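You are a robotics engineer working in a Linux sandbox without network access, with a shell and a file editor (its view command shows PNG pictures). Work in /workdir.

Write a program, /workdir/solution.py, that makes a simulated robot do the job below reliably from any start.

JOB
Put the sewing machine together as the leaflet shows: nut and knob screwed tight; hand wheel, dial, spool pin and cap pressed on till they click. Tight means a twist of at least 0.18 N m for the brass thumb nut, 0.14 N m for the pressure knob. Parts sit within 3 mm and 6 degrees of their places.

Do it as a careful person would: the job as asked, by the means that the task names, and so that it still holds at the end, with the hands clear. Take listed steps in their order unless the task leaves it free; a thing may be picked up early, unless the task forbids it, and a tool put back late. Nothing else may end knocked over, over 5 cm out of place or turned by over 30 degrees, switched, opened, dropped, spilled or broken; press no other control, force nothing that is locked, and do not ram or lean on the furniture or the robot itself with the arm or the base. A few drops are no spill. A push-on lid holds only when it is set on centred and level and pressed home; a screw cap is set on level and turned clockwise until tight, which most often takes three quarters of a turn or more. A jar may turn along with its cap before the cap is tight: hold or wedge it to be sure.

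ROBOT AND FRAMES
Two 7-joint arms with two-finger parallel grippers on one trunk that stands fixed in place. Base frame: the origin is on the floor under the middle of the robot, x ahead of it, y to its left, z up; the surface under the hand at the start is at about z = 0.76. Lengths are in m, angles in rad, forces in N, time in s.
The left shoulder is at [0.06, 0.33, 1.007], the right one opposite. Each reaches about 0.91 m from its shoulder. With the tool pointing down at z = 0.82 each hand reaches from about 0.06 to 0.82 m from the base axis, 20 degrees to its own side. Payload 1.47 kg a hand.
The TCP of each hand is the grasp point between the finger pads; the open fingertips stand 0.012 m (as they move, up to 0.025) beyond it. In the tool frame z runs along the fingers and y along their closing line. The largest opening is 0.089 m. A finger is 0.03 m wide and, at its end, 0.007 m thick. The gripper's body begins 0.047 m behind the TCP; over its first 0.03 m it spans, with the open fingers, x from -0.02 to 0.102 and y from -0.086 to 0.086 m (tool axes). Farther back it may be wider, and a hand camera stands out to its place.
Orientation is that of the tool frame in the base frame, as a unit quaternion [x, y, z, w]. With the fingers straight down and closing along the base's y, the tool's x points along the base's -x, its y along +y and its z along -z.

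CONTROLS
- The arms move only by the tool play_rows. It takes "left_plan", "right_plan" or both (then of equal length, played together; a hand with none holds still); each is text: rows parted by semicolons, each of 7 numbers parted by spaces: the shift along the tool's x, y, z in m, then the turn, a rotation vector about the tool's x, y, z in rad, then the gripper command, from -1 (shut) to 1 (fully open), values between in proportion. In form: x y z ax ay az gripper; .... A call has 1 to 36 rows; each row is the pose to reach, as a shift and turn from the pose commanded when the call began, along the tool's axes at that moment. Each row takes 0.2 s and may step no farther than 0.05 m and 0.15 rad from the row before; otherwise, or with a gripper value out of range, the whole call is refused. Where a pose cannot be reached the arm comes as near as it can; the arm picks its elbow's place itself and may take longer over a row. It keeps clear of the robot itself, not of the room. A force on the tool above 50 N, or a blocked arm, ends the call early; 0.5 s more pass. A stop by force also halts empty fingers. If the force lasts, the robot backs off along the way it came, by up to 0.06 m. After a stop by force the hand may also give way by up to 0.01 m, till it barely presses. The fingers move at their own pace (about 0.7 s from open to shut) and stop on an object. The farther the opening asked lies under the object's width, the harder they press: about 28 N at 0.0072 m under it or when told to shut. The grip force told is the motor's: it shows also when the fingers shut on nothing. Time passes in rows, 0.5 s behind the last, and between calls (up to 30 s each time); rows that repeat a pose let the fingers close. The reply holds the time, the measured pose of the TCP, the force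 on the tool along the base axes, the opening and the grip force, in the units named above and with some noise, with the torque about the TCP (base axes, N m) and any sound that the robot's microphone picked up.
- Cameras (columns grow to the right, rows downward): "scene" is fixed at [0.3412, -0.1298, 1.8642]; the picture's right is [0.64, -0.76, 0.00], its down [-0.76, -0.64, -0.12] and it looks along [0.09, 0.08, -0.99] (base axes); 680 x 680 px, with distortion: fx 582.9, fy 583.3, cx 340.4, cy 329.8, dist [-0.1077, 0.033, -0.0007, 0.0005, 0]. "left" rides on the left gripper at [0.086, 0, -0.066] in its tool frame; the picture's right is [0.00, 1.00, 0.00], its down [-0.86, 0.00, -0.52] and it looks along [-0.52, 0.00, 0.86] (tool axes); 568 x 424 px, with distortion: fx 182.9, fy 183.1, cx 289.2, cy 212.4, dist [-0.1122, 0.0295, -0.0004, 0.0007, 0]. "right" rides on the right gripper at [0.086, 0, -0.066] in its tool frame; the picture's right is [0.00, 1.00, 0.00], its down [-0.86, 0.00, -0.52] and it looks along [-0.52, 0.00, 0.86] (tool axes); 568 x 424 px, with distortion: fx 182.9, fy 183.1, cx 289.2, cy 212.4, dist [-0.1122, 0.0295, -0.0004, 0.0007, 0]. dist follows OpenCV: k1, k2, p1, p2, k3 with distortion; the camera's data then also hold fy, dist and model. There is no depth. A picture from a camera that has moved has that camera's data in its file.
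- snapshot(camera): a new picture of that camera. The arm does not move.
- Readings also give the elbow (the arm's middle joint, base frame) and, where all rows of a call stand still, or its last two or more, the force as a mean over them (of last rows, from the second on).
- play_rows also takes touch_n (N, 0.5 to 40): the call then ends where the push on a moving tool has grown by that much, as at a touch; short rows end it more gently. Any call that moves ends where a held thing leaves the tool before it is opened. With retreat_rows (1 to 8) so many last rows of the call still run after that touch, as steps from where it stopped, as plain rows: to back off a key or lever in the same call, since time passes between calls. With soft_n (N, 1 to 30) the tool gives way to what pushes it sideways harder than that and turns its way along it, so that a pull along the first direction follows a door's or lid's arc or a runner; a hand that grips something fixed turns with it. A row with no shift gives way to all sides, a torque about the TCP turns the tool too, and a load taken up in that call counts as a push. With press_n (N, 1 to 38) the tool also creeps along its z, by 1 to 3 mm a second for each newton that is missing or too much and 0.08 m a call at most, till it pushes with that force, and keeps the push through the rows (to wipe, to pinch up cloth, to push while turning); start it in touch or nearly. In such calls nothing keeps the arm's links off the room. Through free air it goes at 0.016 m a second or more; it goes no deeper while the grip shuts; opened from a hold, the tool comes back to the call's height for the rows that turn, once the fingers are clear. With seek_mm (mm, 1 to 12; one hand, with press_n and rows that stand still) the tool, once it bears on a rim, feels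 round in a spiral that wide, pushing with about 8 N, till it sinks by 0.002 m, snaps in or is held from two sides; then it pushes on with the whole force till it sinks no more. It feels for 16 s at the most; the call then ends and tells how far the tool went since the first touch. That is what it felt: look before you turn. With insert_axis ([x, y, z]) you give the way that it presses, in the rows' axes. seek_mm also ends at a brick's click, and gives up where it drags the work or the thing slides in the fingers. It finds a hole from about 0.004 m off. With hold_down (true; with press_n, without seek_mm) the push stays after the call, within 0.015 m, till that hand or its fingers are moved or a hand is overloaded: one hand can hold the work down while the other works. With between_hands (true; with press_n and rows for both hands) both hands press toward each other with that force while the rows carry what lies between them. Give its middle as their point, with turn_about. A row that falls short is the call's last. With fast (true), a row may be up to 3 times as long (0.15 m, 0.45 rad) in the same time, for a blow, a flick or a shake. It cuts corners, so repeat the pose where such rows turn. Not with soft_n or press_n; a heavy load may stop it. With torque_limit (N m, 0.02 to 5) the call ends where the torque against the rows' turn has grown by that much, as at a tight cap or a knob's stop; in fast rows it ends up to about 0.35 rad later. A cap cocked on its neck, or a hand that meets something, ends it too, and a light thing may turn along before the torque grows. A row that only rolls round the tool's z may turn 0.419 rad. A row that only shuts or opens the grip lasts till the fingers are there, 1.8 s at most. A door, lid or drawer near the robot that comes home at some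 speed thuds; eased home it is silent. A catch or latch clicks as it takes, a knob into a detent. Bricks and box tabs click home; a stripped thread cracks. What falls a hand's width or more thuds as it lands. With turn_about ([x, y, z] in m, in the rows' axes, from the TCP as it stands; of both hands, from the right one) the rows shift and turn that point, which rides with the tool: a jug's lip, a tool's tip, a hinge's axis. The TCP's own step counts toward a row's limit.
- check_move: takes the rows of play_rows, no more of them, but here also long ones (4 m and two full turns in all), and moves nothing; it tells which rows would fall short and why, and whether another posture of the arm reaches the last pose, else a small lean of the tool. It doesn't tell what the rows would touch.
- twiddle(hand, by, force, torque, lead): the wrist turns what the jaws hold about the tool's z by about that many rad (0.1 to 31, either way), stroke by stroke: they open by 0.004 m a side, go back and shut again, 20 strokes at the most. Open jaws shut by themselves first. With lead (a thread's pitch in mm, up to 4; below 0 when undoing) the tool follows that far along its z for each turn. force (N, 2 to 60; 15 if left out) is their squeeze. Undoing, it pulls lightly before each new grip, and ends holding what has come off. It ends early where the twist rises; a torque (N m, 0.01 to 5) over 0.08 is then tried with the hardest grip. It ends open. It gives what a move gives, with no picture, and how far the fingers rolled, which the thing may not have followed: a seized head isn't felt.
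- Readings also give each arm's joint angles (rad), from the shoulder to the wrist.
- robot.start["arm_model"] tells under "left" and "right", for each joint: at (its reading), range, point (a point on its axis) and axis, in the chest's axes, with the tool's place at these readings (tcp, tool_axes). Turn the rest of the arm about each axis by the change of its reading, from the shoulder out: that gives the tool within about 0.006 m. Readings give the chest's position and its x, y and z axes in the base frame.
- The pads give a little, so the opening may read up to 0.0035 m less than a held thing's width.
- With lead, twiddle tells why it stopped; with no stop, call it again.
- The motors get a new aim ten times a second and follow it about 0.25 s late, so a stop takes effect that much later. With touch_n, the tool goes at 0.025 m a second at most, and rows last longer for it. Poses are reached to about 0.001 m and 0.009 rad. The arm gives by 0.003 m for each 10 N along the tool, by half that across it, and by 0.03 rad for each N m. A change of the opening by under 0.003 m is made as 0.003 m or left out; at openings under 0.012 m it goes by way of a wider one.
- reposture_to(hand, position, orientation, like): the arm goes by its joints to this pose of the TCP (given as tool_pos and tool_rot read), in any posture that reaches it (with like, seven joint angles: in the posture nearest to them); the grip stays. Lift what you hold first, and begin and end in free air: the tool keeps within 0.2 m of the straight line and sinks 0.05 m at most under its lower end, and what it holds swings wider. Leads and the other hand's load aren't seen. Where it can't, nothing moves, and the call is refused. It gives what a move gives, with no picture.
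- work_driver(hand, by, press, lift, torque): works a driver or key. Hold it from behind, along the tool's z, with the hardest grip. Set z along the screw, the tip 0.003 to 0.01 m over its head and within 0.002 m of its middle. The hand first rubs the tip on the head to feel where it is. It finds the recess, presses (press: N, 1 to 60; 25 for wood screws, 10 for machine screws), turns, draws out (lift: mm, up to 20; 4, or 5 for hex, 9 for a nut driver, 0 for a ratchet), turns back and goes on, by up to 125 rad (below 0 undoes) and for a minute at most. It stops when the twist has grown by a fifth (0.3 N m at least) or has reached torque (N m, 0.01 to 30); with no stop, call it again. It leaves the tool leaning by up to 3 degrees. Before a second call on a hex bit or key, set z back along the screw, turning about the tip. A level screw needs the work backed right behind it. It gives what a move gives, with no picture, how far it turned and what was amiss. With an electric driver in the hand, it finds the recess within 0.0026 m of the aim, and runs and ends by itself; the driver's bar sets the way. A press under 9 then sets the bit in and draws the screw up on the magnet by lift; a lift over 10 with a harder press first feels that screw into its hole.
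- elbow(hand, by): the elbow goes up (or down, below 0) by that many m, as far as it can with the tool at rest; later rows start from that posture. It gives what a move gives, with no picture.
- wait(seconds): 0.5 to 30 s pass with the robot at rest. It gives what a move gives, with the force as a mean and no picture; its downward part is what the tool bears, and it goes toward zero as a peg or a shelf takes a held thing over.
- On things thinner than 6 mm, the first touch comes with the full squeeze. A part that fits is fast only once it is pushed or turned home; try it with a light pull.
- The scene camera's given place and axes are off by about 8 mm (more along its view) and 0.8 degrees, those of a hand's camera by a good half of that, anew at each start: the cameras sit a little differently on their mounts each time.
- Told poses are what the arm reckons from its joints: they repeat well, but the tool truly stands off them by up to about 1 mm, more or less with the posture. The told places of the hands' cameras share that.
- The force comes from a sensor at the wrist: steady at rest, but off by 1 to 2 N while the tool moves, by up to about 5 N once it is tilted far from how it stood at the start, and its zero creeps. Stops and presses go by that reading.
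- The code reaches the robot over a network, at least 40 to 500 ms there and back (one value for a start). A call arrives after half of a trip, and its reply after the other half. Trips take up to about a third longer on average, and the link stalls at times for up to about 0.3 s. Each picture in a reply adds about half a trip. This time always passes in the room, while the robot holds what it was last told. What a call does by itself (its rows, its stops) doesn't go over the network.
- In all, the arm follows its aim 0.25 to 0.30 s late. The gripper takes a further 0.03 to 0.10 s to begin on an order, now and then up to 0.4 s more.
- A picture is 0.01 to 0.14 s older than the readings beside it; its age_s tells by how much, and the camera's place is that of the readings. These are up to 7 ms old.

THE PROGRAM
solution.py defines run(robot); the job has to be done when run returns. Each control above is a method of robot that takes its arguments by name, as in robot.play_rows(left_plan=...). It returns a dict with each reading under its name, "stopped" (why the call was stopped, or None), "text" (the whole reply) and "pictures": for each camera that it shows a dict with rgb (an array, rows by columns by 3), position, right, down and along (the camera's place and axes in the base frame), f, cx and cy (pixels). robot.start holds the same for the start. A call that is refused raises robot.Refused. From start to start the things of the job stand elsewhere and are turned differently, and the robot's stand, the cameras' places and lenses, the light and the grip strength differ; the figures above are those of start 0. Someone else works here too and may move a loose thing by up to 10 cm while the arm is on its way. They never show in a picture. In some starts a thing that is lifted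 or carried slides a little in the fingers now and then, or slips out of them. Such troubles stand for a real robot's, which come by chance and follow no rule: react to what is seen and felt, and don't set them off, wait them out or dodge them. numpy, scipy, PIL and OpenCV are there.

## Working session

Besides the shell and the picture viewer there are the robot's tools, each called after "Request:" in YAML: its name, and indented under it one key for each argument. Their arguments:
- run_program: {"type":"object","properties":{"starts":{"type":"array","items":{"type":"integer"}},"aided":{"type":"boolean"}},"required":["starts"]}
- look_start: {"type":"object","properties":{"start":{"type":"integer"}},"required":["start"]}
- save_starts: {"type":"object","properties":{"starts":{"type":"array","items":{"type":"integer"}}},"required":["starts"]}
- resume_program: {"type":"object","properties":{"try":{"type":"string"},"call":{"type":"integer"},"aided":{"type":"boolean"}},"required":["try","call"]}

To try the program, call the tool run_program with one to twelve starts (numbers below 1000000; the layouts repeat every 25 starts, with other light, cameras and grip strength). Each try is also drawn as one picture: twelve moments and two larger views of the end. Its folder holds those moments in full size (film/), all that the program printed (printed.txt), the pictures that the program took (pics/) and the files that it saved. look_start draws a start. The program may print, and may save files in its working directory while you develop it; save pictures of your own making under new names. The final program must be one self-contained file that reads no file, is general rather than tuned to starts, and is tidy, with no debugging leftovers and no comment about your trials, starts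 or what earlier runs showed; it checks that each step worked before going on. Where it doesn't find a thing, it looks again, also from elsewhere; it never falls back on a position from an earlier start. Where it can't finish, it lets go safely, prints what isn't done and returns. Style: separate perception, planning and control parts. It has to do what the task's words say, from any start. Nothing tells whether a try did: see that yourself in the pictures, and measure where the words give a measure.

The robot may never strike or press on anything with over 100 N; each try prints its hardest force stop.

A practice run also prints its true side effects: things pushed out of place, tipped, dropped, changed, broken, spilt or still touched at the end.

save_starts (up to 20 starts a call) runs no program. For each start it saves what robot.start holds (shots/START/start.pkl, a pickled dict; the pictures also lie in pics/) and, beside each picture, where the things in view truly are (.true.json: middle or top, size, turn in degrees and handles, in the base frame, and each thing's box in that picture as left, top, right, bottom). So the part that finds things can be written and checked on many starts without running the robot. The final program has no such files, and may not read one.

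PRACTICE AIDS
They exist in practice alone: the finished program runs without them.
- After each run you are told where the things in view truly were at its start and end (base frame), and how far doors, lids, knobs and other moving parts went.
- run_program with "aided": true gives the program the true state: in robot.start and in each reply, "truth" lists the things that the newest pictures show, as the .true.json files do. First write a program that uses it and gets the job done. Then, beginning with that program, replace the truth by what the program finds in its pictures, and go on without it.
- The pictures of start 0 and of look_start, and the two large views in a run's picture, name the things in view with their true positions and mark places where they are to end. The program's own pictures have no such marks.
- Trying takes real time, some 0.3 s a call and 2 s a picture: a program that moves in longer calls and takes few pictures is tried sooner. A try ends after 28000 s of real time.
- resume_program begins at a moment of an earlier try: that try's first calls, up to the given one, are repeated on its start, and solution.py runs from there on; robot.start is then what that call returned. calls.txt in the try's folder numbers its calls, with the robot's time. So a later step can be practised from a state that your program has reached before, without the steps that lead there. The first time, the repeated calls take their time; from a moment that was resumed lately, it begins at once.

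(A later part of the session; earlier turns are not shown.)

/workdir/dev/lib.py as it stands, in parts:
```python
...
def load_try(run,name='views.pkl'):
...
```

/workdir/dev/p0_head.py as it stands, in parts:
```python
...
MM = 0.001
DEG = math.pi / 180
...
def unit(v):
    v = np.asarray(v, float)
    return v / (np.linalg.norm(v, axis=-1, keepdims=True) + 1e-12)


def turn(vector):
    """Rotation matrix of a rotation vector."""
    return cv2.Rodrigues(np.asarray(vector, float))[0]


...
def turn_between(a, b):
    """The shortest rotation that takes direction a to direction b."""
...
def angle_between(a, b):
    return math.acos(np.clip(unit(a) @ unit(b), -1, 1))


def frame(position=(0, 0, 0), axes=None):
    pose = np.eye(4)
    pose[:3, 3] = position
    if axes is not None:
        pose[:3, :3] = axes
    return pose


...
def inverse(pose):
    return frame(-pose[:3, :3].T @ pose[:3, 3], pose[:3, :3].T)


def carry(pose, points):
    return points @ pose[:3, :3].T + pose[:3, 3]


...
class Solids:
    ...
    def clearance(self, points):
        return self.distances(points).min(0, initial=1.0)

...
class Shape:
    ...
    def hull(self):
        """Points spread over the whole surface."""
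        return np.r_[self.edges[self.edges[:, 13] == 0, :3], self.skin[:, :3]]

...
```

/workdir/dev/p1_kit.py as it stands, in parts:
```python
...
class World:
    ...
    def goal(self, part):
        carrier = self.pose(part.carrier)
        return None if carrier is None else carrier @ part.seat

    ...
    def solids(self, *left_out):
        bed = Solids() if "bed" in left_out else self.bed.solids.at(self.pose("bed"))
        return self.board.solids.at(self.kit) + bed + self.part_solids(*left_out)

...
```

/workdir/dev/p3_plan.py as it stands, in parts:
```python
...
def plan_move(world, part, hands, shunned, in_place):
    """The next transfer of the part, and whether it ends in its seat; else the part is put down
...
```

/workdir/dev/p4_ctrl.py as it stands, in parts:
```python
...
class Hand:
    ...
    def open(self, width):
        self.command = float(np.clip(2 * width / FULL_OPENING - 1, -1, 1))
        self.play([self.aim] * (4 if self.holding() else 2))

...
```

```bash
cd /workdir; grep -av '^$' runs/022_start113/printed.txt | cut -c1-190 | head -90
```

```text
[479 t0 c1] ===== tension dial
[483 t1439 c2] examine tension dial 2 0.78 0.78 0.87 393.75 at [425.4 300.3 783.5] tilt 87.9 ERR [0.4 0.3 0.5] true tilt 90
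[483 t1439 c2] misplacement tension dial [-114.98  181.25 -119.47] 2.35
[483 t1439 c2] misplacement tension dial [-114.98  181.25 -119.47] 2.35
[483 t1439 c4] plan left True False 1.25 [-20.87   0.    16.4 ] [ -0. -90.  -0.]
[486 t1448 c4] hover 0.75 176.65 [-0.   0.3  0.  -0.   0.  -0. ] at [425.4 300.6 783.5] tilt 87.9 ERR [0.4 0.6 0.5] true tilt 90
[490 t1457 c4] shut 27.6 27.8 [-0.76 -0.27 -0.21] [-0.1 -0.6  0.  -0.2  0.2  0.2] 27.8
[491 t1457 c4] gripped 0.64 145.4 [-0.6  0.3  0.  -0.   0.6  0.1] at [424.9 300.3 783.6] tilt 87.3 ERR [-0.1 -0.7  0.6] true tilt 90
[493 t1460 c5] load 27.6 0.68 178.27 [ 0.6 -0.1 -0.5 -0.   1.4  0. ] at [425.9 300.7 819.4] tilt 88.8 ERR [ 0.9 -0.3  1.4] true tilt 90
[493 t1460 c5]    now at [425.  300.6 818.7] tilt 87.3 ERR [-0.  -0.4  0.7] true tilt 90
[495 t1464 c5] load 27.6 0.61 127.41 [ 0.   0.1 -0.2  0.  -1.2 -0.2] at [519.4 120.2 904. ] tilt 89.1 ERR [ 0.4 -0.8  1. ] true tilt 93
[495 t1464 c5]    now at [519.1 120.1 903.6] tilt 89.0 ERR [ 0.1 -0.9  0.6] true tilt 93
[495 t1464 c5] machine machine arm 0.7 1834.14 [ 0.1 -0.5  0.4  0.   0.   0. ]
[497 t1469 c5] felt True 3.78 [-3.8 -0.2  1.1 -0.1  0.3 -0.1] [ 1.9 -0.9 -0.7]
[498 t1469 c5] seated (np.float64(0.41572954748149504), np.float64(35.95211375339372), array([-3.3, -0.8,  0.9, -0.1,  0.6, -0.6]), 'at [537.1 118.4 904. ] tilt 89.6 ERR [ 0.1 -0.6  1. ] tru
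[502 t1489 c12] brace right [ -50.43 -116.68   67.87] [ 0.18  0.18 -0.97] [-7.34 -4.37 15.03] None
[502 t1489 c12] press 0.0 0.0 [0. 0. 0. 0. 0. 0.] [0. 0. 0.] 
[503 t1490 c12] press 2.67 0.1 [0.1 0.  0.  0.  0.  0. ] [-2.67  0.31  0.89] 
[504 t1492 c12] press 5.08 0.5 [ 0.5  0.1  0.   0.   0.1 -0. ] [-5.08  0.04  1.33] 
[505 t1494 c12] press 6.45 1.1 [ 1.1  0.   0.1  0.   0.2 -0. ] [-6.44  1.62  1.97] 
[506 t1495 c12] press 7.58 1.5 [ 1.5  0.   0.2  0.1  0.3 -0. ] [-7.57  1.66  1.04] 
[507 t1497 c12] press 8.17 2.2 [ 2.2 -0.2  0.1  0.   0.4 -0.3] [-8.17  0.39  1.11] 
[508 t1498 c12] press 8.84 2.5 [ 2.5 -0.2  0.1  0.   0.4 -0.3] [-8.84  0.4   1.37] 
[509 t1500 c12] press 11.53 3.0 [ 3.  -0.1  0.1  0.1  0.7 -0.2] [-11.52   2.07   2.49] 
[510 t1501 c12] press 10.2 3.2 [ 3.2  0.1  0.1  0.   0.7 -0.2] [-10.2    0.5    0.55] 
[511 t1503 c12] press 12.21 3.5 [ 3.5  0.4  0.2  0.   0.8 -0.2] [-12.21   0.68   1.27] 
[512 t1504 c12] press 14.86 4.1 [ 4.1  0.4  0.5  0.1  0.9 -0.3] [-14.85   2.29   2.35] 
[513 t1506 c12] press 13.72 4.4 [ 4.4  0.6  0.6  0.1  1.  -0.5] [-13.72   0.74   0.46] 
[514 t1507 c12] press 15.65 5.0 [ 5.   0.6  0.5  0.1  1.  -0.6] [-15.65   0.9    1.01] 
[515 t1509 c12] press 16.32 5.7 [ 5.7  0.8  0.5  0.1  1.  -0.6] [-16.31   1.62   1.1 ] 
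[516 t1510 c12] press 17.0 6.5 [ 6.5  0.9  0.8  0.1  1.2 -0.6] [-17.     1.1    1.54] snap
[517 t1512 c12] unload [-4.5 -1.3 -3.2  0.2  0.4 -0.4] [-6.32 -1.6  -2.46] snap
[518 t1514 c12] unload [-2.7 -1.  -2.7  0.2  0.2 -0. ] [-2.14 -2.54 -4.05] snap
[526 t1533 c15] refresh bed 0.68 4316.29 [ 3.   0.5  0.3 -0.   0.  -0.8] False
[526 t1533 c15] refresh machine arm 0.73 3106.83 [ 0.6  0.2  0.  -0.  -0.3 -0. ] at [570.2  98.7 874.7] tilt 0.6 ERR [-0.8 -0.3  0.7] true tilt 0
[526 t1533 c15] refresh top cover 0.76 1672.82 [-0.  -0.1 -0.  -0.   0.  -0. ] at [570.   74.5 938.3] tilt 0.5 ERR [-0.  -0.5  1.3] true tilt 0
[526 t1533 c15] examine tension dial 2 0.79 0.81 0.86 285.88 at [543.1 120.2 904.6] tilt 90.0 ERR [ 0.1 -0.8  0.6] true tilt 90
[526 t1533 c15] misplacement tension dial [-0.72  0.12  1.54] 0.77
[526 t1533 c15] misplacement tension dial [-0.72  0.12  1.54] 0.77
[526 t1533 c15] == checkpoint tension dial
[526 t1533 c15] ===== hand wheel
[531 t1548 c16] examine hand wheel 2 0.74 0.71 0.81 1250.46 at [ 666.4 -117.8  805.5] tilt 90.0 ERR [0.4 0.2 0.5] true tilt 90
[531 t1548 c16] misplacement hand wheel [  98.98 -105.96  -93.92] 1.23
[531 t1548 c16] misplacement hand wheel [  98.98 -105.96  -93.92] 1.23
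[531 t1548 c19] plan right True False 0.37 [ 8.96  0.   10.55] [ 0. 90.  0.]
[536 t1563 c19] hover 0.7 722.67 [-0.3  0.1  0.1 -0.1  0.   0. ] at [ 666.1 -117.7  805.6] tilt 89.9 ERR [0.1 0.3 0.6] true tilt 90
[540 t1572 c19] shut 71.6 72.0 [-0.57  0.05 -0.55] [-0.2 -0.  -0.3 -0.1 -0.  -0. ] 27.7
[541 t1572 c20] gripped 0.6 873.01 [-0.2 -0.3  0.   0.  -0.  -0. ] at [ 665.7 -118.   805.6] tilt 89.9 ERR [-0.3  0.   0.6] true tilt 90
[543 t1575 c20] load 71.6 0.7 960.79 [-0.   0.1  0.1 -0.   0.2 -0.2] at [ 665.7 -118.4  840.5] tilt 89.9 ERR [-0.3 -0.4  0.5] true tilt 90
[543 t1575 c20]    now at [ 666.  -118.1  840.4] tilt 89.9 ERR [-0.  -0.1  0.4] true tilt 90
[545 t1578 c20] load 71.6 0.74 960.78 [ 0.   0.1  0.  -0.   0.1 -0.1] at [566.4 -37.3 899.7] tilt 89.7 ERR [ 0.4 -0.3  0.7] true tilt 90
[545 t1578 c20]    now at [566.6 -37.  899.6] tilt 89.7 ERR [0.6 0.  0.6] true tilt 90
[545 t1578 c21] machine machine arm 0.44 70.64 [ 0.1  0.2 -0.   0.   0.   0. ]
[547 t1584 c21] felt True 2.9 [ 0.3 -2.9 -0.1 -0.  -0.1 -0.1] [ 1.7  0.8 -1.6]
[548 t1584 c21] seated (np.float64(0.7609375339598574), np.float64(961.1599741776259), array([ 0.2, -3.5, -0. ,  0. ,  0.2, -0.3]), 'at [567.6 -15.4 899.4] tilt 89.8 ERR [-0.4 -0.4  0.4] tru
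[552 t1602 c26] brace left [-40.76 132.28  67.88] [-0.   -0.26 -0.97] [-6.76  0.36 15.33] None
[552 t1602 c26] press 0.0 0.0 [0. 0. 0. 0. 0. 0.] [0. 0. 0.] 
[553 t1604 c26] press 0.95 0.5 [0.  0.5 0.  0.  0.  0. ] [ 0.53 -0.96  0.07] 
[554 t1606 c26] press 1.06 1.4 [0.1 1.4 0.2 0.  0.  0. ] [ 1.03 -1.08  0.06] 
[555 t1607 c26] press 2.82 1.8 [0.2 1.8 0.2 0.  0.2 0.2] [-1.87 -2.77  1.16] 
[556 t1609 c26] press 3.65 1.8 [ 0.2  1.8  0.2 -0.1  0.1 -0. ] [-0.43 -3.64  0.94] 
[557 t1610 c26] press 5.6 1.91 [ 0.3  1.9  0.2 -0.2  0.2 -0. ] [-2.35 -5.55  0.37] 
[558 t1612 c26] press 5.96 2.1 [ 0.2  2.1  0.1 -0.2  0.2 -0. ] [-0.71 -5.94  0.05] 
[559 t1613 c26] press 7.14 2.1 [ 0.2  2.1  0.2 -0.2  0.1 -0.2] [-0.72 -7.12  0.19] 
[560 t1615 c26] press 8.45 2.2 [ 0.2  2.2  0.2 -0.3  0.2 -0.2] [-1.06 -8.43  0.42] 
[561 t1616 c26] press 11.0 2.41 [ 0.4  2.4  0.2 -0.4  0.2 -0.2] [ -3.62 -10.91   1.29] 
[562 t1618 c26] press 11.3 2.41 [ 0.5  2.4  0.2 -0.4  0.2 -0.3] [ -1.88 -11.26   0.87] 
[563 t1620 c26] press 12.57 2.61 [ 0.5  2.6  0.2 -0.5  0.2 -0.3] [ -2.1  -12.52   1.1 ] 
[564 t1621 c26] press 12.91 2.6 [ 0.2  2.6  0.1 -0.6  0.1 -0.5] [ -0.43 -12.9    0.78] 
[565 t1623 c26] press 13.45 2.8 [ 0.1  2.8  0.1 -0.6  0.2 -0.5] [ -1.54 -13.42  -0.08] 
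[566 t1624 c26] press 15.09 2.9 [ 0.1  2.9  0.1 -0.6  0.2 -0.5] [ -2.4  -15.03   1.51] 
[567 t1626 c26] press 15.77 3.1 [ 0.1  3.1  0.2 -0.6  0.2 -0.5] [ -1.69 -15.73   0.34] 
[568 t1627 c26] press 16.97 3.31 [ 0.4  3.3  0.5 -0.8  0.3 -0.7] [ -1.81 -16.93   0.61] 
[569 t1629 c26] press 16.11 4.41 [ 0.6  4.4  0.2 -0.6  0.2 -0.3] [  1.43 -16.15  -0.3 ] snap
[570 t1630 c26] unload [ 3.5 -9.1 -1.5 -0.7  0.3 -0.3] [  1.6  -12.25  -0.98] snap
[571 t1632 c26] unload [ 3.1 -6.1 -1.3 -0.6  0.2 -0.3] [ 4.84 -7.1  -2.51] snap
[572 t1634 c26] unload [ 2.1 -4.2 -0.8 -0.5  0.2 -0.3] [ 2.25 -4.88 -1.09] snap
[573 t1635 c26] unload [ 1.7 -2.7 -0.6 -0.3  0.2 -0.3] [ 2.45 -3.39 -1.35] snap
[581 t1652 c28] refresh bed 0.65 3454.72 [ 0.6  1.4  0.  -0.   0.  -0.2] False
[581 t1652 c28] refresh machine arm 0.67 2438.72 [-0.3  0.3  0.   0.1  0.1 -0.1] at [570.7 100.3 874.9] tilt 0.4 ERR [-1.3  0.3  0.9] true tilt 0
[581 t1652 c28] refresh top cover 0.72 1768.36 [-0.1  0.   0.  -0.   0.  -0.1] at [570.4  75.9 938.5] tilt 0.4 ERR [-0.6 -0.1  1.5] true tilt 0
[581 t1652 c28] examine hand wheel 2 0.81 0.73 0.98 1243.95 at [567.9 -10.6 899.7] tilt 90.0 ERR [-0.1 -0.6  0.7] true tilt 90
[581 t1652 c28] misplacement hand wheel [ 0.64 -0.29  0.33] 0.33
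[581 t1652 c28] misplacement hand wheel [ 0.64 -0.29  0.33] 0.33
[581 t1652 c28] == checkpoint hand wheel
[583 t1661 c29] elbow 0.02 [ 0.1  -0.65 -0.24  2.1  -0.15  1.67  1.46] [ 0.7  0.3  0.  -0.1  0.   0. ] None 1660.7
```

View /workdir/runs/022_start113/film.png

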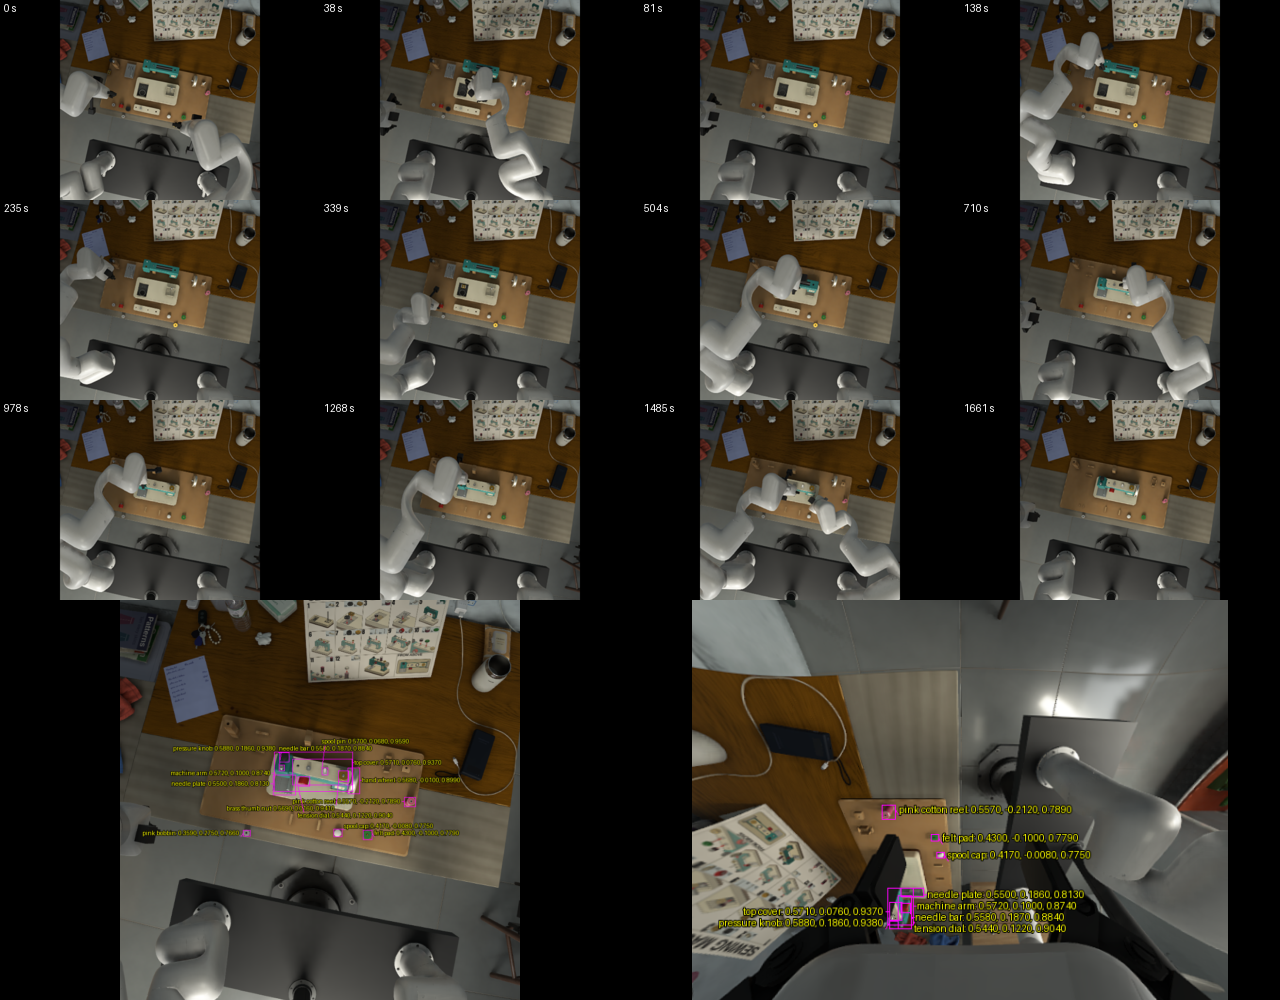

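```bash
cd /workdir; export OMP_NUM_THREADS=1; cat > /tmp/t52.py <<'EOF'
exec(open('/workdir/dev/lib.py').read())
import os
from scipy.spatial import ConvexHull
def rests(part):
    """stable faces of the convex hull with the share of solid angle that topples to each"""
    H=ConvexHull(part.hull); out=[]
    rng=np.random.default_rng(0)
    for d in unit(rng.normal(size=(60,3))):
        step=.2
        f=lambda d:((part.hull-part.balance)@d).max()
        for it in range(400):
            c=unit(d+step*rng.normal(size=(12,3))); v=[f(x) for x in c]
            if min(v)<f(d): d=c[np.argmin(v)]
            else: step*=.8
            if step<1e-3: break
        key=np.r_[np.hypot(*d[:2]),0,d[2]] if part.round else d
        if part.flips: key[2]=abs(key[2])
        for o in out:
            if o[0]@key>.97: o[1]+=1; break
        else: out.append([key,1])
    return sorted(out,key=lambda o:-o[1])
run=sys.argv[1]; rng=np.random.default_rng(int(sys.argv[2])); only=sys.argv[3:]
st=sorted(glob.glob(f'/workdir/runs/{run}/state_*.pkl'),key=lambda f:int(f.split('_')[-1][:-4]))[0]
a,n=load_try(run,os.path.basename(st)); w=a.world
for p in w.parts.values():
    if (not only or p.name in only):
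      for d,share in rests(p):
        if share<3: continue
        axes=turn(Z*rng.uniform(0,7))@turn_between(unit(d+1e-6),-Z)
        p.pose=None; solids=w.solids()
        for _ in range(3000):
            xy=carry(w.kit,np.array([rng.uniform(-.16,.16),rng.uniform(-.3,.3),0]))
            pose=frame(np.r_[(xy-axes@p.middle)[:2],xy[2]-(p.hull@axes[2]).min()],axes)
            if solids.clearance(carry(pose,p.hull)+Z*.004).min()>.0035 and solids.clearance(carry(pose,p.middle)[None]+Z*.03).min()>min(.03,p.radius): break
        p.pose=pose; log=[]; t=time.process_time(); ok=False
        for k in range(5):
            tr,fin=plan_move(w,p,[(h,0) for h in a.hands],[],False)
            if tr is None: log.append('NONE'); break
            lean=lambda P:round(angle_between((P@tr.hold)[:3,2],-Z)/DEG)
            log.append(f"{tr.hand.side[0]} c{tr.cost:.0f} w{tr.width/MM:.0f} lean{lean(tr.start)}>{lean(tr.end)} tilt{angle_between(tr.end[:3,2],Z)/DEG:.0f}{'F' if fin else ''}")
            if fin: ok=True; break
            pose=tr.end
            if p.stands and angle_between(pose[:3,2],Z)<65*DEG or p.flips and angle_between(pose[:3,2],-Z)<65*DEG:
                ax=turn_between(pose[:3,2],Z*np.sign(pose[2,2]))@pose[:3,:3]; pose=frame(np.r_[(carry(pose,p.middle)-ax@p.middle)[:2],w.kit[2,3]-(p.hull@ax[2]).min()],ax)
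            p.pose=pose
        print('OK ' if ok else 'BAD',p.name,d.round(2),share,carry(inverse(w.kit),xy)[:2].round(2),' | '.join(log),f'{time.process_time()-t:.0f}s',flush=True)
    p.pose=w.goal(p); p.fitted=True
EOF
(timeout 1500 python /tmp/t52.py 021_start103 1 > /tmp/o1.txt 2>&1 &) ; timeout 560 python /tmp/t52.py 020_start76 2 > /tmp/o2.txt 2>&1; cat /tmp/o1.txt; echo; cat /tmp/o2.txt
```

```text
OK  bobbin case [0. 0. 1.] 30 [-0.02  0.2 ] l c10 w32 lean60>30 tilt90 | l c7 w32 lean15>39 tilt36 | l c6 w32 lean0>0 tilt0F 29s
OK  bobbin case [ 0.  0. -1.] 27 [ 0.02 -0.28] r c6 w32 lean0>0 tilt0F 5s
BAD bobbin case [ 1.  0. -0.] 3 [ 0.09 -0.12] NONE 6s
OK  feed dog [-0.  0.  1.] 18 [-0.09 -0.14] r c7 w20 lean37>53 tilt90 | r c5 w20 lean38>29 tilt24 | r c1 w28 lean0>0 tilt0F 20s
OK  feed dog [-1. -0.  0.] 17 [-0.07 -0.2 ] r c5 w28 lean30>36 tilt24 | r c1 w28 lean0>0 tilt0F 4s
OK  feed dog [-0. -0. -1.] 10 [ 0.01 -0.23] r c1 w28 lean0>0 tilt0F 1s
OK  feed dog [ 1. -0. -0.] 9 [-0.08  0.2 ] l c6 w28 lean30>36 tilt24 | l c1 w28 lean0>0 tilt0F 6s
OK  feed dog [ 0.    1.   -0.01] 5 [-0.1   0.18] r c5 w20 lean14>51 tilt24 | l c1 w28 lean0>0 tilt0F 6s
OK  lower bobbin [1. 0. 0.] 32 [-0.07 -0.17] r c7 w20 lean15>39 tilt144 | r c3 w20 lean0>0 tilt0F 8s
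BAD lower bobbin [0. 0. 1.] 28 [ 0.13 -0.05] NONE 43s
BAD needle plate [0.   0.28 0.96] 41 [-0.08  0.16] NONE 7s
OK  needle plate [-0.  0. -1.] 19 [-0.08 -0.26] r c0 w10 lean0>0 tilt0F 1s
BAD machine arm [-1.   -0.04  0.  ] 23 [-0.04 -0.23] r c2 w48 lean2>2 tilt90 | r c2 w48 lean2>2 tilt90 | r c2 w48 lean2>2 tilt90 | r c2 w48 lean2>2 tilt90 | r c2 w48 lean2>2 tilt90 15s
OK  machine arm [ 1.   -0.04  0.  ] 21 [-0.14  0.28] l c9 w48 lean45>45 tilt0F 7s
BAD machine arm [-0.24 -0.04  0.97] 10 [-0.15 -0.23] r c2 w44 lean19>19 tilt166 | l c1 w44 lean14>14 tilt166 | l c0 w44 lean14>14 tilt166 | l c0 w44 lean14>14 tilt166 | l c0 w44 lean14>14 tilt166 30s
OK  machine arm [ 0.    0.25 -0.97] 4 [-0.06 -0.29] r c0 w44 lean14>0 tilt0F 0s
OK  top cover [ 0.   -0.14  0.99] 26 [ 0.04 -0.23] r c19 w38 lean52>72 tilt48 | r c0 w38 lean0>0 tilt0F 5s
OK  top cover [ 0. -0. -1.] 10 [-0.07  0.25] l c0 w38 lean0>0 tilt0F 0s
BAD top cover [ 0.66 -0.01  0.75] 9 [-0.06 -0.2 ] r c13 w38 lean41>41 tilt139 | r c13 w38 lean41>41 tilt139 | r c13 w38 lean41>41 tilt139 | r c13 w38 lean41>41 tilt139 | r c13 w38 lean41>41 tilt139 4s
BAD top cover [-0.69 -0.    0.72] 7 [-0.02  0.25] NONE 0s
OK  brass thumb nut [ 0.  0. -1.] 32 [-0.09 -0.2 ] l c1 w27 lean0>0 tilt0F 1s
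OK  brass thumb nut [0. 0. 1.] 23 [-0.11  0.15] l c13 w27 lean68>23 tilt90 | l c6 w27 lean15>39 tilt36 | l c1 w27 lean0>0 tilt0F 5s
OK  brass thumb nut [1.   0.   0.01] 5 [-0.11  0.13] r c6 w27 lean31>36 tilt24 | l c1 w27 lean0>0 tilt0F 2s
OK  pressure knob [ 1.  0. -0.] 34 [-0.07  0.28] l c7 w25 lean15>39 tilt36 | l c1 w25 lean0>0 tilt0F 5s
OK  pressure knob [0. 0. 1.] 16 [0.07 0.28] l c8 w25 lean60>30 tilt90 | l c6 w25 lean15>39 tilt36 | l c1 w25 lean0>0 tilt0F 3s
OK  pressure knob [ 0.  0. -1.] 10 [ 0.1  -0.14] r c1 w25 lean0>0 tilt0F 1s
OK  needle bar [ 1.    0.   -0.05] 60 [-0.01  0.24] l c1 w14 lean3>3 tilt87 | l c11 w14 lean12>75 tilt0F 6s
OK  spool pin [0.99 0.   0.12] 60 [-0.08 -0.29] r c15 w6 lean29>68 tilt0F 4s
OK  tension dial [1. 0. 0.] 31 [-0.11 -0.11] r c1 w28 lean0>0 tilt90F 3s
OK  tension dial [ 0.65  0.   -0.76] 19 [-0.04  0.23] l c3 w28 lean35>15 tilt90 | r c1 w28 lean0>0 tilt90F 3s
OK  tension dial [0. 0. 1.] 10 [0.02 0.17] l c6 w28 lean52>38 tilt90 | r c1 w28 lean0>0 tilt90F 44s
OK  hand wheel [ 0.39  0.   -0.92] 36 [-0.03 -0.28] r c5 w72 lean37>30 tilt90 | r c0 w72 lean0>0 tilt90F 8s
OK  hand wheel [0. 0. 1.] 24 [0.01 0.23] r c7 w72 lean53>37 tilt90 | r c0 w72 lean0>0 tilt90F 69s

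OK  bobbin case [0. 0. 1.] 30 [-0.06  0.19] l c13 w32 lean60>30 tilt90 | l c6 w32 lean15>39 tilt36 | l c6 w32 lean0>0 tilt0F 8s
OK  bobbin case [ 0.  0. -1.] 27 [-0.1  -0.27] r c6 w32 lean0>0 tilt0F 4s
OK  bobbin case [ 1.  0. -0.] 3 [0.04 0.28] l c6 w32 lean30>36 tilt24 | l c6 w32 lean0>0 tilt0F 3s
OK  feed dog [-0.  0.  1.] 18 [-0.06  0.25] l c7 w20 lean37>53 tilt90 | l c5 w20 lean30>36 tilt24 | l c1 w28 lean8>8 tilt0F 15s
OK  feed dog [-1. -0.  0.] 17 [0.03 0.22] l c7 w28 lean15>51 tilt24 | l c1 w28 lean8>8 tilt0F 6s
OK  feed dog [-0. -0. -1.] 10 [ 0.11 -0.  ] r c4 w28 lean22>23 tilt0F 2s
OK  feed dog [ 1. -0. -0.] 9 [-0.09 -0.24] r c6 w28 lean30>36 tilt24 | r c1 w28 lean0>0 tilt0F 3s
OK  feed dog [ 0.    1.   -0.01] 5 [-0.04  0.28] l c5 w20 lean29>36 tilt24 | l c1 w28 lean8>8 tilt0F 5s
BAD lower bobbin [1. 0. 0.] 32 [ 0.09 -0.06] NONE 15s
OK  lower bobbin [0. 0. 1.] 28 [ 0.03 -0.23] r c3 w20 lean0>0 tilt0F 2s
BAD needle plate [0.   0.28 0.96] 41 [0.   0.28] NONE 7s
OK  needle plate [-0.  0. -1.] 19 [-0.06 -0.27] r c0 w10 lean0>0 tilt0F 1s
BAD machine arm [-1.   -0.04  0.  ] 23 [-0.1  0.2] l c2 w48 lean2>2 tilt90 | l c2 w48 lean2>2 tilt90 | l c2 w48 lean2>2 tilt90 | l c2 w48 lean2>2 tilt90 | l c2 w48 lean2>2 tilt90 14s
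BAD machine arm [ 1.   -0.04  0.  ] 21 [-0.04 -0.03] NONE 0s
BAD machine arm [-0.24 -0.04  0.97] 10 [ 0.07 -0.16] l c2 w44 lean15>15 tilt166 | l c0 w44 lean14>14 tilt166 | l c0 w44 lean14>14 tilt166 | l c0 w44 lean14>14 tilt166 | l c0 w44 lean14>14 tilt166 18s
OK  machine arm [ 0.    0.25 -0.97] 4 [-0.09 -0.29] l c0 w44 lean14>0 tilt0F 1s
OK  top cover [ 0.   -0.14  0.99] 26 [0.01 0.29] l c18 w38 lean59>65 tilt48 | l c1 w38 lean0>0 tilt0F 5s
OK  top cover [ 0. -0. -1.] 10 [ 0.04 -0.18] l c1 w38 lean0>0 tilt0F 1s
BAD top cover [ 0.66 -0.01  0.75] 9 [0.   0.25] NONE 1s
BAD top cover [-0.69 -0.    0.72] 7 [-0.03 -0.28] NONE 0s
OK  brass thumb nut [ 0.  0. -1.] 32 [ 0.02 -0.3 ] r c1 w27 lean0>0 tilt0F 2s
OK  brass thumb nut [0. 0. 1.] 23 [-0.1   0.13] l c15 w27 lean68>23 tilt90 | l c6 w27 lean15>39 tilt36 | l c1 w27 lean0>0 tilt0F 6s
OK  brass thumb nut [1.   0.   0.01] 5 [0.1  0.01] l c6 w27 lean31>36 tilt24 | l c1 w27 lean0>0 tilt0F 2s
OK  pressure knob [ 1.  0. -0.] 34 [-0.04  0.27] l c6 w25 lean37>29 tilt24 | l c1 w25 lean0>0 tilt0F 3s
OK  pressure knob [0. 0. 1.] 16 [-0.06 -0.21] r c8 w25 lean60>30 tilt90 | l c6 w25 lean30>36 tilt24 | l c1 w25 lean0>0 tilt0F 4s
OK  pressure knob [ 0.  0. -1.] 10 [ 0.04 -0.2 ] l c1 w25 lean0>0 tilt0F 0s
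OK  needle bar [ 1.    0.   -0.05] 60 [-0.    0.29] l c5 w14 lean15>3 tilt87 | l c11 w14 lean12>75 tilt0F 4s
OK  spool pin [0.99 0.   0.12] 60 [-0.04  0.19] l c2 w6 lean7>0 tilt90 | l c8 w6 lean38>52 tilt0F 5s
OK  tension dial [1. 0. 0.] 31 [-0.15 -0.01] r c1 w28 lean0>0 tilt90F 2s
OK  tension dial [ 0.65  0.   -0.76] 19 [-0.09 -0.1 ] l c6 w28 lean44>23 tilt90 | l c1 w28 lean0>15 tilt90F 32s
OK  tension dial [0. 0. 1.] 10 [-0.15 -0.11] l c7 w28 lean52>37 tilt90 | l c2 w28 lean0>15 tilt90F 39s
OK  hand wheel [ 0.39  0.   -0.92] 36 [-0.01 -0.2 ] r c5 w72 lean27>47 tilt90 | r c0 w72 lean0>0 tilt90F 10s
OK  hand wheel [0. 0. 1.] 24 [ 0.12 -0.03] r c6 w72 lean52>37 tilt90 | r c0 w72 lean0>0 tilt90F 41s
OK  winder bobbin [1. 0. 0.] 32 [-0.15 -0.12] l c7 w20 lean0>54 tilt36 | r c1 w20 lean0>0 tilt180F 9s
OK  winder bobbin [0. 0. 1.] 28 [-0.13  0.08] l c1 w20 lean0>0 tilt180F 2s
OK  felt pad [0. 0. 1.] 60 [-0.1  -0.07] r c5 w28 lean0>0 tilt180F 2s
OK  cotton reel [1. 0. 0.] 50 [-0.1  -0.26] l c5 w25 lean22>56 tilt168 | r c0 w25 lean0>0 tilt0F 11s
OK  cotton reel [0. 0. 1.] 10 [-0.07 -0.25] r c0 w25 lean0>0 tilt0F 5s
OK  spool cap [0. 0. 1.] 40 [-0.01  0.21] l c19 w24 lean60>30 tilt90 | l c7 w24 lean15>39 tilt36 | l c1 w24 lean0>0 tilt0F 18s
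OK  spool cap [ 0.  0. -1.] 12 [ 0.12 -0.05] r c1 w24 lean0>0 tilt0F 2s
OK  spool cap [1. 0. 0.] 8 [-0.14 -0.1 ] r c7 w24 lean38>17 tilt36 | l c1 w24 lean0>0 tilt0F 8s
```

```bash
cd /workdir; grep -a "slipped" runs/02[01]*/printed.txt runs/019*/printed.txt | cut -c1-150; for r in 021_start106; do grep -a -A14 "machine arm it slipped" runs/$r/printed.txt | cut -c1-170; done
```

```text
runs/020_start76/printed.txt:[534 t1410 c173] TROUBLE winder bobbin it slipped out of the fingers
runs/020_start80/printed.txt:[153 t376 c100] TROUBLE lower bobbin it slipped out of the fingers
runs/020_start80/printed.txt:[193 t466 c111] TROUBLE lower bobbin it slipped out of the fingers
runs/020_start82/printed.txt:[345 t786 c161] TROUBLE brass thumb nut it slipped out of the fingers
runs/020_start93/printed.txt:[258 t620 c103] TROUBLE brass thumb nut it slipped out of the fingers
runs/020_start93/printed.txt:[578 t1602 c160] TROUBLE winder bobbin it slipped out of the fingers
runs/021_start106/printed.txt:[300 t671 c117] TROUBLE machine arm it slipped out of the fingers
runs/021_start106/printed.txt:[346 t758 c125] TROUBLE top cover it slipped out of the fingers
runs/021_start106/printed.txt:[363 t791 c132] TROUBLE top cover it slipped out of the fingers
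runs/021_start108/printed.txt:[223 t494 c190] TROUBLE top cover it slipped out of the fingers
runs/021_start109/printed.txt:[142 t349 c81] TROUBLE lower bobbin it slipped out of the fingers
runs/019_start50/printed.txt:[216 t500 c244] TROUBLE top cover it slipped out of the fingers
runs/019_start69/printed.txt:[335 t1108 c556] TROUBLE pressure knob it slipped out of the fingers
[300 t671 c117] TROUBLE machine arm it slipped out of the fingers
[306 t682 c118] examine machine arm 2 0.78 0.84 0.92 1975.74 at [688.2 -52.  835. ] tilt 0.3 ERR [-0.8  0.   1. ] true tilt 0
[306 t682 c118] misplacement machine arm [121.25  -0.71 -40.  ] 0.33
[306 t682 c118] misplacement machine arm [121.25  -0.71 -40.  ] 0.33
[306 t682 c119] plan right True False 0.93 [  0.    80.02 102.93] [ 5.89 -5.89 89.86]
[310 t691 c119] hover 0.78 1044.37 [-0.1  0.1  0.2 -0.1  0.   0.1] at [688.  -51.7 835.1] tilt 0.3 ERR [-1.   0.3  1.1] true tilt 0
[314 t697 c119] shut 44.0 44.4 [ 0.17 -0.35  0.22] [-0.1  0.   0.8 -0.   0.   0.1] 28.0
[315 t697 c119] gripped 0.8 747.52 [-0.4 -0.1 -0.1  0.1  0.2  0. ] at [687.7 -52.  835.1] tilt 0.1 ERR [-1.3  0.   1.1] true tilt 0
[317 t699 c119] load 44.0 0.79 747.74 [-0.  -0.1  0.1  0.1 -0.  -0. ] at [687.8 -52.8 864.2] tilt 0.1 ERR [-1.2  0.2  0.2] true tilt 0
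[317 t699 c119]    now at [687.8 -52.8 864.2] tilt 0.1 ERR [-1.2  0.2  0.2] true tilt 0
[319 t704 c120] load 44.0 0.79 747.46 [-0.1  0.1 -0.  -0.   0.  -0. ] at [ 566.6  -51.4 1026.6] tilt 0.2 ERR [-1.4 -0.4  0.6] true tilt 0
[319 t704 c120]    now at [ 566.6  -51.4 1026.6] tilt 0.2 ERR [-1.4 -0.4  0.6] true tilt 0
[319 t704 c120] machine bed 0.16 0.0 [0. 0. 0. 0. 0. 0.]
[323 t723 c120] felt True 0.06 [ 0.5 -0.1  0.1  0.1  0.1 -0.1] [ 0.4 -0.3 -4.5]
[324 t723 c120] seated (np.float64(0.7822153552958907), np.float64(680.6002353845765), array([-0.6, -0.3,  0.2, -0.1,  0.4, -0. ]), 'at [566.9 -51.5 875.1] tilt 0.5 ERR [
```

```bash
cd /workdir; sed -n 100,358p dev/p0_head.py
```

```text
def grid(*ranges):
    return np.stack(np.meshgrid(*ranges, indexing="ij"), -1).reshape(-1, len(ranges))


def heading(angle):
    return np.array([math.cos(angle), math.sin(angle), 0.0])


class Solids:
    """A set of boxes and cylinders (round about their own z), for sight lines and clearance."""

    def __init__(self, poses=(), halves=(), rounds=()):
        self.poses = np.reshape(poses, (-1, 4, 4))
        self.halves = np.reshape(halves, (-1, 3))
        self.rounds = np.array(rounds, bool)

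    def __add__(self, other):
        return Solids(np.r_[self.poses, other.poses], np.r_[self.halves, other.halves],
                      np.r_[self.rounds, other.rounds])

    def at(self, pose):
        return Solids(pose @ self.poses, self.halves, self.rounds)

    def subset(self, keep):
        return Solids(self.poses[keep], self.halves[keep], self.rounds[keep])

    def local(self, points):
        return (points[None] - self.poses[:, None, :3, 3]) @ self.poses[:, :3, :3]

    def distances(self, points):
        """Signed distance from each solid (rows) to each point (columns)."""
        p = np.abs(self.local(points))
        p[self.rounds, :, 0] = np.hypot(p[self.rounds, :, 0], p[self.rounds, :, 1])
        p[self.rounds, :, 1] = -1.0
        p -= self.halves[:, None]
        inside = np.minimum(np.maximum(np.maximum(p[..., 0], p[..., 1]), p[..., 2]), 0)
        np.maximum(p, 0, out=p)
        return np.sqrt(np.einsum("kni,kni->kn", p, p)) + inside

    def clearance(self, points):
        return self.distances(points).min(0, initial=1.0)

    def near(self, point, radius):
        return self.subset(self.distances(point[None])[:, 0] < radius)

    def heights(self, points):
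        """The top of the highest upright solid at each of the places."""
        over = (np.abs(self.local(points)[..., :2]) <= self.halves[:, None, :2]).all(-1)
        return np.where(over, (self.poses[:, 2, 3] + self.halves[:, 2])[:, None], 0).max(0, initial=0)

    def hide(self, points, eye):
        """Which of the points can't be seen from the eye."""
        if not len(self.poses) or not len(points):
            return np.zeros(len(points), bool)
        start = self.local(points)
        ray = self.local(eye[None]) - start + 1e-12
        half = self.halves[:, None] - 0.3 * MM
        a, b = (-half - start) / ray, (half - start) / ray
        enter, leave = np.minimum(a, b).max(-1), np.maximum(a, b).min(-1)
        o, d = start[self.rounds, :, :2], ray[self.rounds, :, :2]
        dd, od = (d * d).sum(-1), (o * d).sum(-1)
        square = od * od - dd * ((o * o).sum(-1) - half[self.rounds, :, 0] ** 2)
        root = np.sign(square) * np.sqrt(np.abs(square))
        enter[self.rounds] = np.maximum(enter[self.rounds], (-od - root) / dd)
        leave[self.rounds] = np.minimum(leave[self.rounds], (-od + root) / dd)
        return ((enter < leave) & (leave > 0) & (enter < 1)).any(0)


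class Shape:
    """A rigid thing in its own frame: edge samples, coloured skin samples and solids.

    An edge sample has a point, a tangent, the normals of the two faces that meet there, the
    radius to which it is rounded, a side (+1 or -1 on the outline of a rod, else 0), a length
    and a weight.  A skin sample has a point, a normal and an area.  The building methods take
    millimetres.
    """

    def __init__(self, spacing=2.0):
        self.spacing = spacing
        self.edges = np.zeros((0, 16))
        self.skin = np.zeros((0, 7))
        self.paints = np.zeros(0, object)
        self.solids = Solids()

    def _edge(self, at, points, tangent, n1, n2, length, bevel=0.0, side=0, weight=1.0):
        rows = np.zeros((len(points), 16))
        rows[:, :3] = carry(at, points * MM)
        for column, direction in ((3, tangent), (6, n1), (9, n2)):
            rows[:, column:column + 3] = unit(direction) @ at[:3, :3].T
        rows[:, 12:] = bevel * MM, side, length / len(points) * MM, weight
        self.edges = np.r_[self.edges, rows]

    def _skin(self, at, points, normal, paint, area):
        if paint:
            normals = np.broadcast_to(unit(normal) @ at[:3, :3].T, points.shape)
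            areas = np.full(len(points), area * MM ** 2 / len(points))
            self.skin = np.r_[self.skin, np.c_[carry(at, points * MM), normals, areas]]
            self.paints = np.r_[self.paints, [paint] * len(points)]

    def _sheet(self, a, b, normal, paint, spacing=None):
        """Skin over the flat rectangle with those opposite corners."""
        points = grid(*(self._between(p, q, spacing or 2 * self.spacing) for p, q in zip(a, b)))
        self._skin(np.eye(4), points, normal, paint, np.prod(np.sort(np.abs(np.subtract(b, a)))[1:]))

    def _between(self, a, b, spacing=None):
        a, b = np.asarray(a, float), np.asarray(b, float)
        count = max(1, round(np.linalg.norm(b - a) / (spacing or self.spacing) + 0.013))
        return a + np.multiply.outer((np.arange(count) + 0.5) / count, b - a)

    def _around(self, radius, start=0.0, end=2 * math.pi, spacing=None):
        spacing = min(spacing or self.spacing, 0.5 * radius + 0.1) / (radius + 0.1)
        angles = self._between(start, end, spacing)
        return np.c_[np.cos(angles), np.sin(angles), 0 * angles]

    def line(self, a, b, n1=Z, n2=None, bevel=0.0, weight=1.0):
        along = np.subtract(b, a)
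        self._edge(np.eye(4), self._between(a, b), along, n1, n1 if n2 is None else n2,
                   np.linalg.norm(along), bevel, weight=weight)
        return self

    def circle(self, centre, radius, axis=Z, n1=(0, 1), n2=(0, 1), bevel=0.0, weight=1.0,
               arc=(0.0, 2 * math.pi)):
        """A round edge; its faces' normals are given as (outward, along the axis)."""
        out = self._around(radius, *arc)
        self._edge(frame_mm(centre, axis), out * radius, np.cross(Z, out),
                   n1[0] * out + n1[1] * Z, n2[0] * out + n2[1] * Z,
                   radius * (arc[1] - arc[0]), bevel, weight=weight)
        return self

    def rectangle(self, x, y, z, weight=1.0):
        """The outline of a level patch that faces up."""
        corners = [(x[0], y[0], z), (x[1], y[0], z), (x[1], y[1], z), (x[0], y[1], z)]
        for a, b in zip(corners, corners[1:] + corners[:1]):
            self.line(a, b, weight=weight)
        return self

    def spot(self, centre, radius, axis=Z, paint="hole", weight=1.0):
        """The mouth of a hole, or a round mark."""
        points = self._around(0.4 * radius, spacing=3.0) * 0.4 * radius
        self._skin(frame_mm(centre, axis), points, Z, paint, math.pi * radius ** 2)
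        return self.circle(centre, radius, axis, weight=weight)

    def box(self, x, y, z, shrink=0.0):
        low, high = np.array([x, y, z], float).T * MM
        half = (high - low) / 2 - shrink * MM
        self.solids += Solids(frame((low + high) / 2), half, [False])
        return self

    def cylinder(self, centre, radius, z, axis=Z):
        pose = frame_mm(centre, axis) @ frame_mm((0, 0, (z[0] + z[1]) / 2))
        self.solids += Solids(pose, np.array([radius, radius, (z[1] - z[0]) / 2]) * MM, [True])
        return self

    def lathe(self, profile, centre=(0, 0, 0), axis=Z):
        """A round body.  The profile runs up its outside, in rows of (radius, height, weight of
        the edge there, paint of the face that follows)."""
        at = frame_mm(centre, axis)
        knots = np.array([row[:2] for row in profile], float)
        normals = unit(np.diff(knots, axis=0)[:, ::-1] * [1, -1])
        for i, (radius, height, weight, paint) in enumerate(profile):
            if weight:
                self.circle(carry(at, Z * height * MM) / MM, radius, axis, normals[max(i - 1, 0)],
                            normals[min(i, len(normals) - 1)], weight=weight)
            if i == len(normals):
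                break
            (next_radius, next_height), normal = knots[i + 1], normals[i]
            if normal[0] > 0.99:
                self.cylinder(centre, min(radius, next_radius), (height, next_height), axis)
                if next_height - height >= 2.5:
                    for side in (-1, 1):
                        self._edge(at, self._between(Z * height, Z * next_height), Z, X, X,
                                   next_height - height, (radius + next_radius) / 2, side)
            rings = self._between(knots[i], knots[i + 1], 2 * self.spacing)
            band = np.linalg.norm(knots[i + 1] - knots[i]) / len(rings)
            for r, z in rings:
                out = self._around(r, spacing=2 * self.spacing)
                self._skin(at, out * r + Z * z, normal[0] * out + normal[1] * Z, paint, 2 * math.pi * r * band)
        return self

    def block(self, x, y, z, paint=None, corner=0.0, bevel=0.0, weights=(1.0, 1.0, 1.0),
              solid=True):
        """A block with upright corners rounded by corner and level edges rounded by bevel.
        The weights are those of its bottom, upright and top edges."""
        centres = [(x[1] - corner, y[1] - corner), (x[0] + corner, y[1] - corner),
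                   (x[0] + corner, y[0] + corner), (x[1] - corner, y[0] + corner)]
        for i, centre in enumerate(centres):
            before, out = heading(i * math.pi / 2), heading((i + 1) * math.pi / 2)
            a, b = np.r_[centre, 0] + corner * out, np.r_[centres[(i + 1) % 4], 0] + corner * out
            for height, up, weight in ((z[0], -1, weights[0]), (z[1], 1, weights[2])):
                if weight:
                    self.line(a + Z * height, b + Z * height, out, up * Z, bevel, weight)
                    if corner > 2.5:
                        self.circle((*centre, height), corner, Z, (1, 0), (0, up), bevel, weight,
                                    (i * math.pi / 2, (i + 1) * math.pi / 2))
            if weights[1]:
                tip = a + corner * before
                self.line(tip + Z * (z[0] + bevel), tip + Z * (z[1] - bevel), before, out, corner,
                          weights[1])
            self._sheet(a + Z * (z[0] + bevel), b + Z * (z[1] - bevel), out, paint)
        inset = 0.3 * corner + bevel
        for height, up in ((z[0], -Z), (z[1], Z)):
            self._sheet((x[0] + inset, y[0] + inset, height), (x[1] - inset, y[1] - inset, height), up, paint)
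        return self.box(x, y, z, 0.3 * bevel) if solid and corner <= bevel else (
            self._rounded_solid(x, y, z, corner, bevel) if solid else self)

    def _rounded_solid(self, x, y, z, corner, bevel):
        cut = 0.6 * corner
        self.box((x[0] + cut, x[1] - cut), y, z, 0.3 * bevel)
        return self.box(x, (y[0] + cut, y[1] - cut), z, 0.3 * bevel)

    def patch(self, x, y, z, paint, spacing=None):
        """Repaints a level patch, seen from above; with no paint, it just wipes it."""
        sx, sy, up = self.skin[:, [0, 1, 5]].T
        keep = ~((sx > x[0] * MM) & (sx < x[1] * MM) & (sy > y[0] * MM) & (sy < y[1] * MM) & (up > 0.9))
        self.skin, self.paints = self.skin[keep], self.paints[keep]
        self._sheet((x[0], y[0], z), (x[1], y[1], z), Z, paint, spacing)
        return self

    def joined(self, other, pose):
        """This shape and another, which has that pose in its frame, as one."""
        both = Shape(self.spacing)
        edges, skin = other.edges.copy(), other.skin.copy()
        for rows, directions in ((edges, (3, 6, 9)), (skin, (3,))):
            rows[:, :3] = carry(pose, rows[:, :3])
            for column in directions:
                rows[:, column:column + 3] = rows[:, column:column + 3] @ pose[:3, :3].T
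        both.edges, both.skin = np.r_[self.edges, edges], np.r_[self.skin, skin]
        both.paints, both.solids = np.r_[self.paints, other.paints], self.solids + other.solids.at(pose)
        return both

    def hull(self):
        """Points spread over the whole surface."""
        return np.r_[self.edges[self.edges[:, 13] == 0, :3], self.skin[:, :3]]

    def outline(self, eye):
        """Edge points as seen from the eye, and their weights (zero where they face away)."""
        point, tangent, n1, n2 = (self.edges[:, i:i + 3] for i in (0, 3, 6, 9))
        bevel, side, _, weight = self.edges[:, 12:].T
        mitre = (n1 + n2) / (1 + dot(n1, n2))[:, None]
        core = point - (bevel * (side == 0))[:, None] * mitre
        sight = eye - core
        sight -= dot(sight, tangent)[:, None] * tangent
        lean = np.minimum(bevel / (np.linalg.norm(sight, axis=1) + 1e-9), 1)
        sight = unit(sight)
        facing = (dot(n1, sight) > lean + 0.03) * 1 + (dot(n2, sight) > lean + 0.03)
        across = np.cross(tangent, sight)
        across *= np.where(side == 0, np.sign(dot(across, mitre)), side)[:, None]
        grazing = across * np.sqrt(1 - lean ** 2)[:, None] + sight * lean[:, None]
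        rim = (side != 0) | (facing == 1)
        normal = np.where(rim[:, None], grazing, unit(mitre))
        shown = rim | ((facing == 2) & (bevel < 1.1 * MM))
        return core + bevel[:, None] * normal, weight * shown


def dot(a, b):
    return np.einsum("...i,...i->...", a, b)
```

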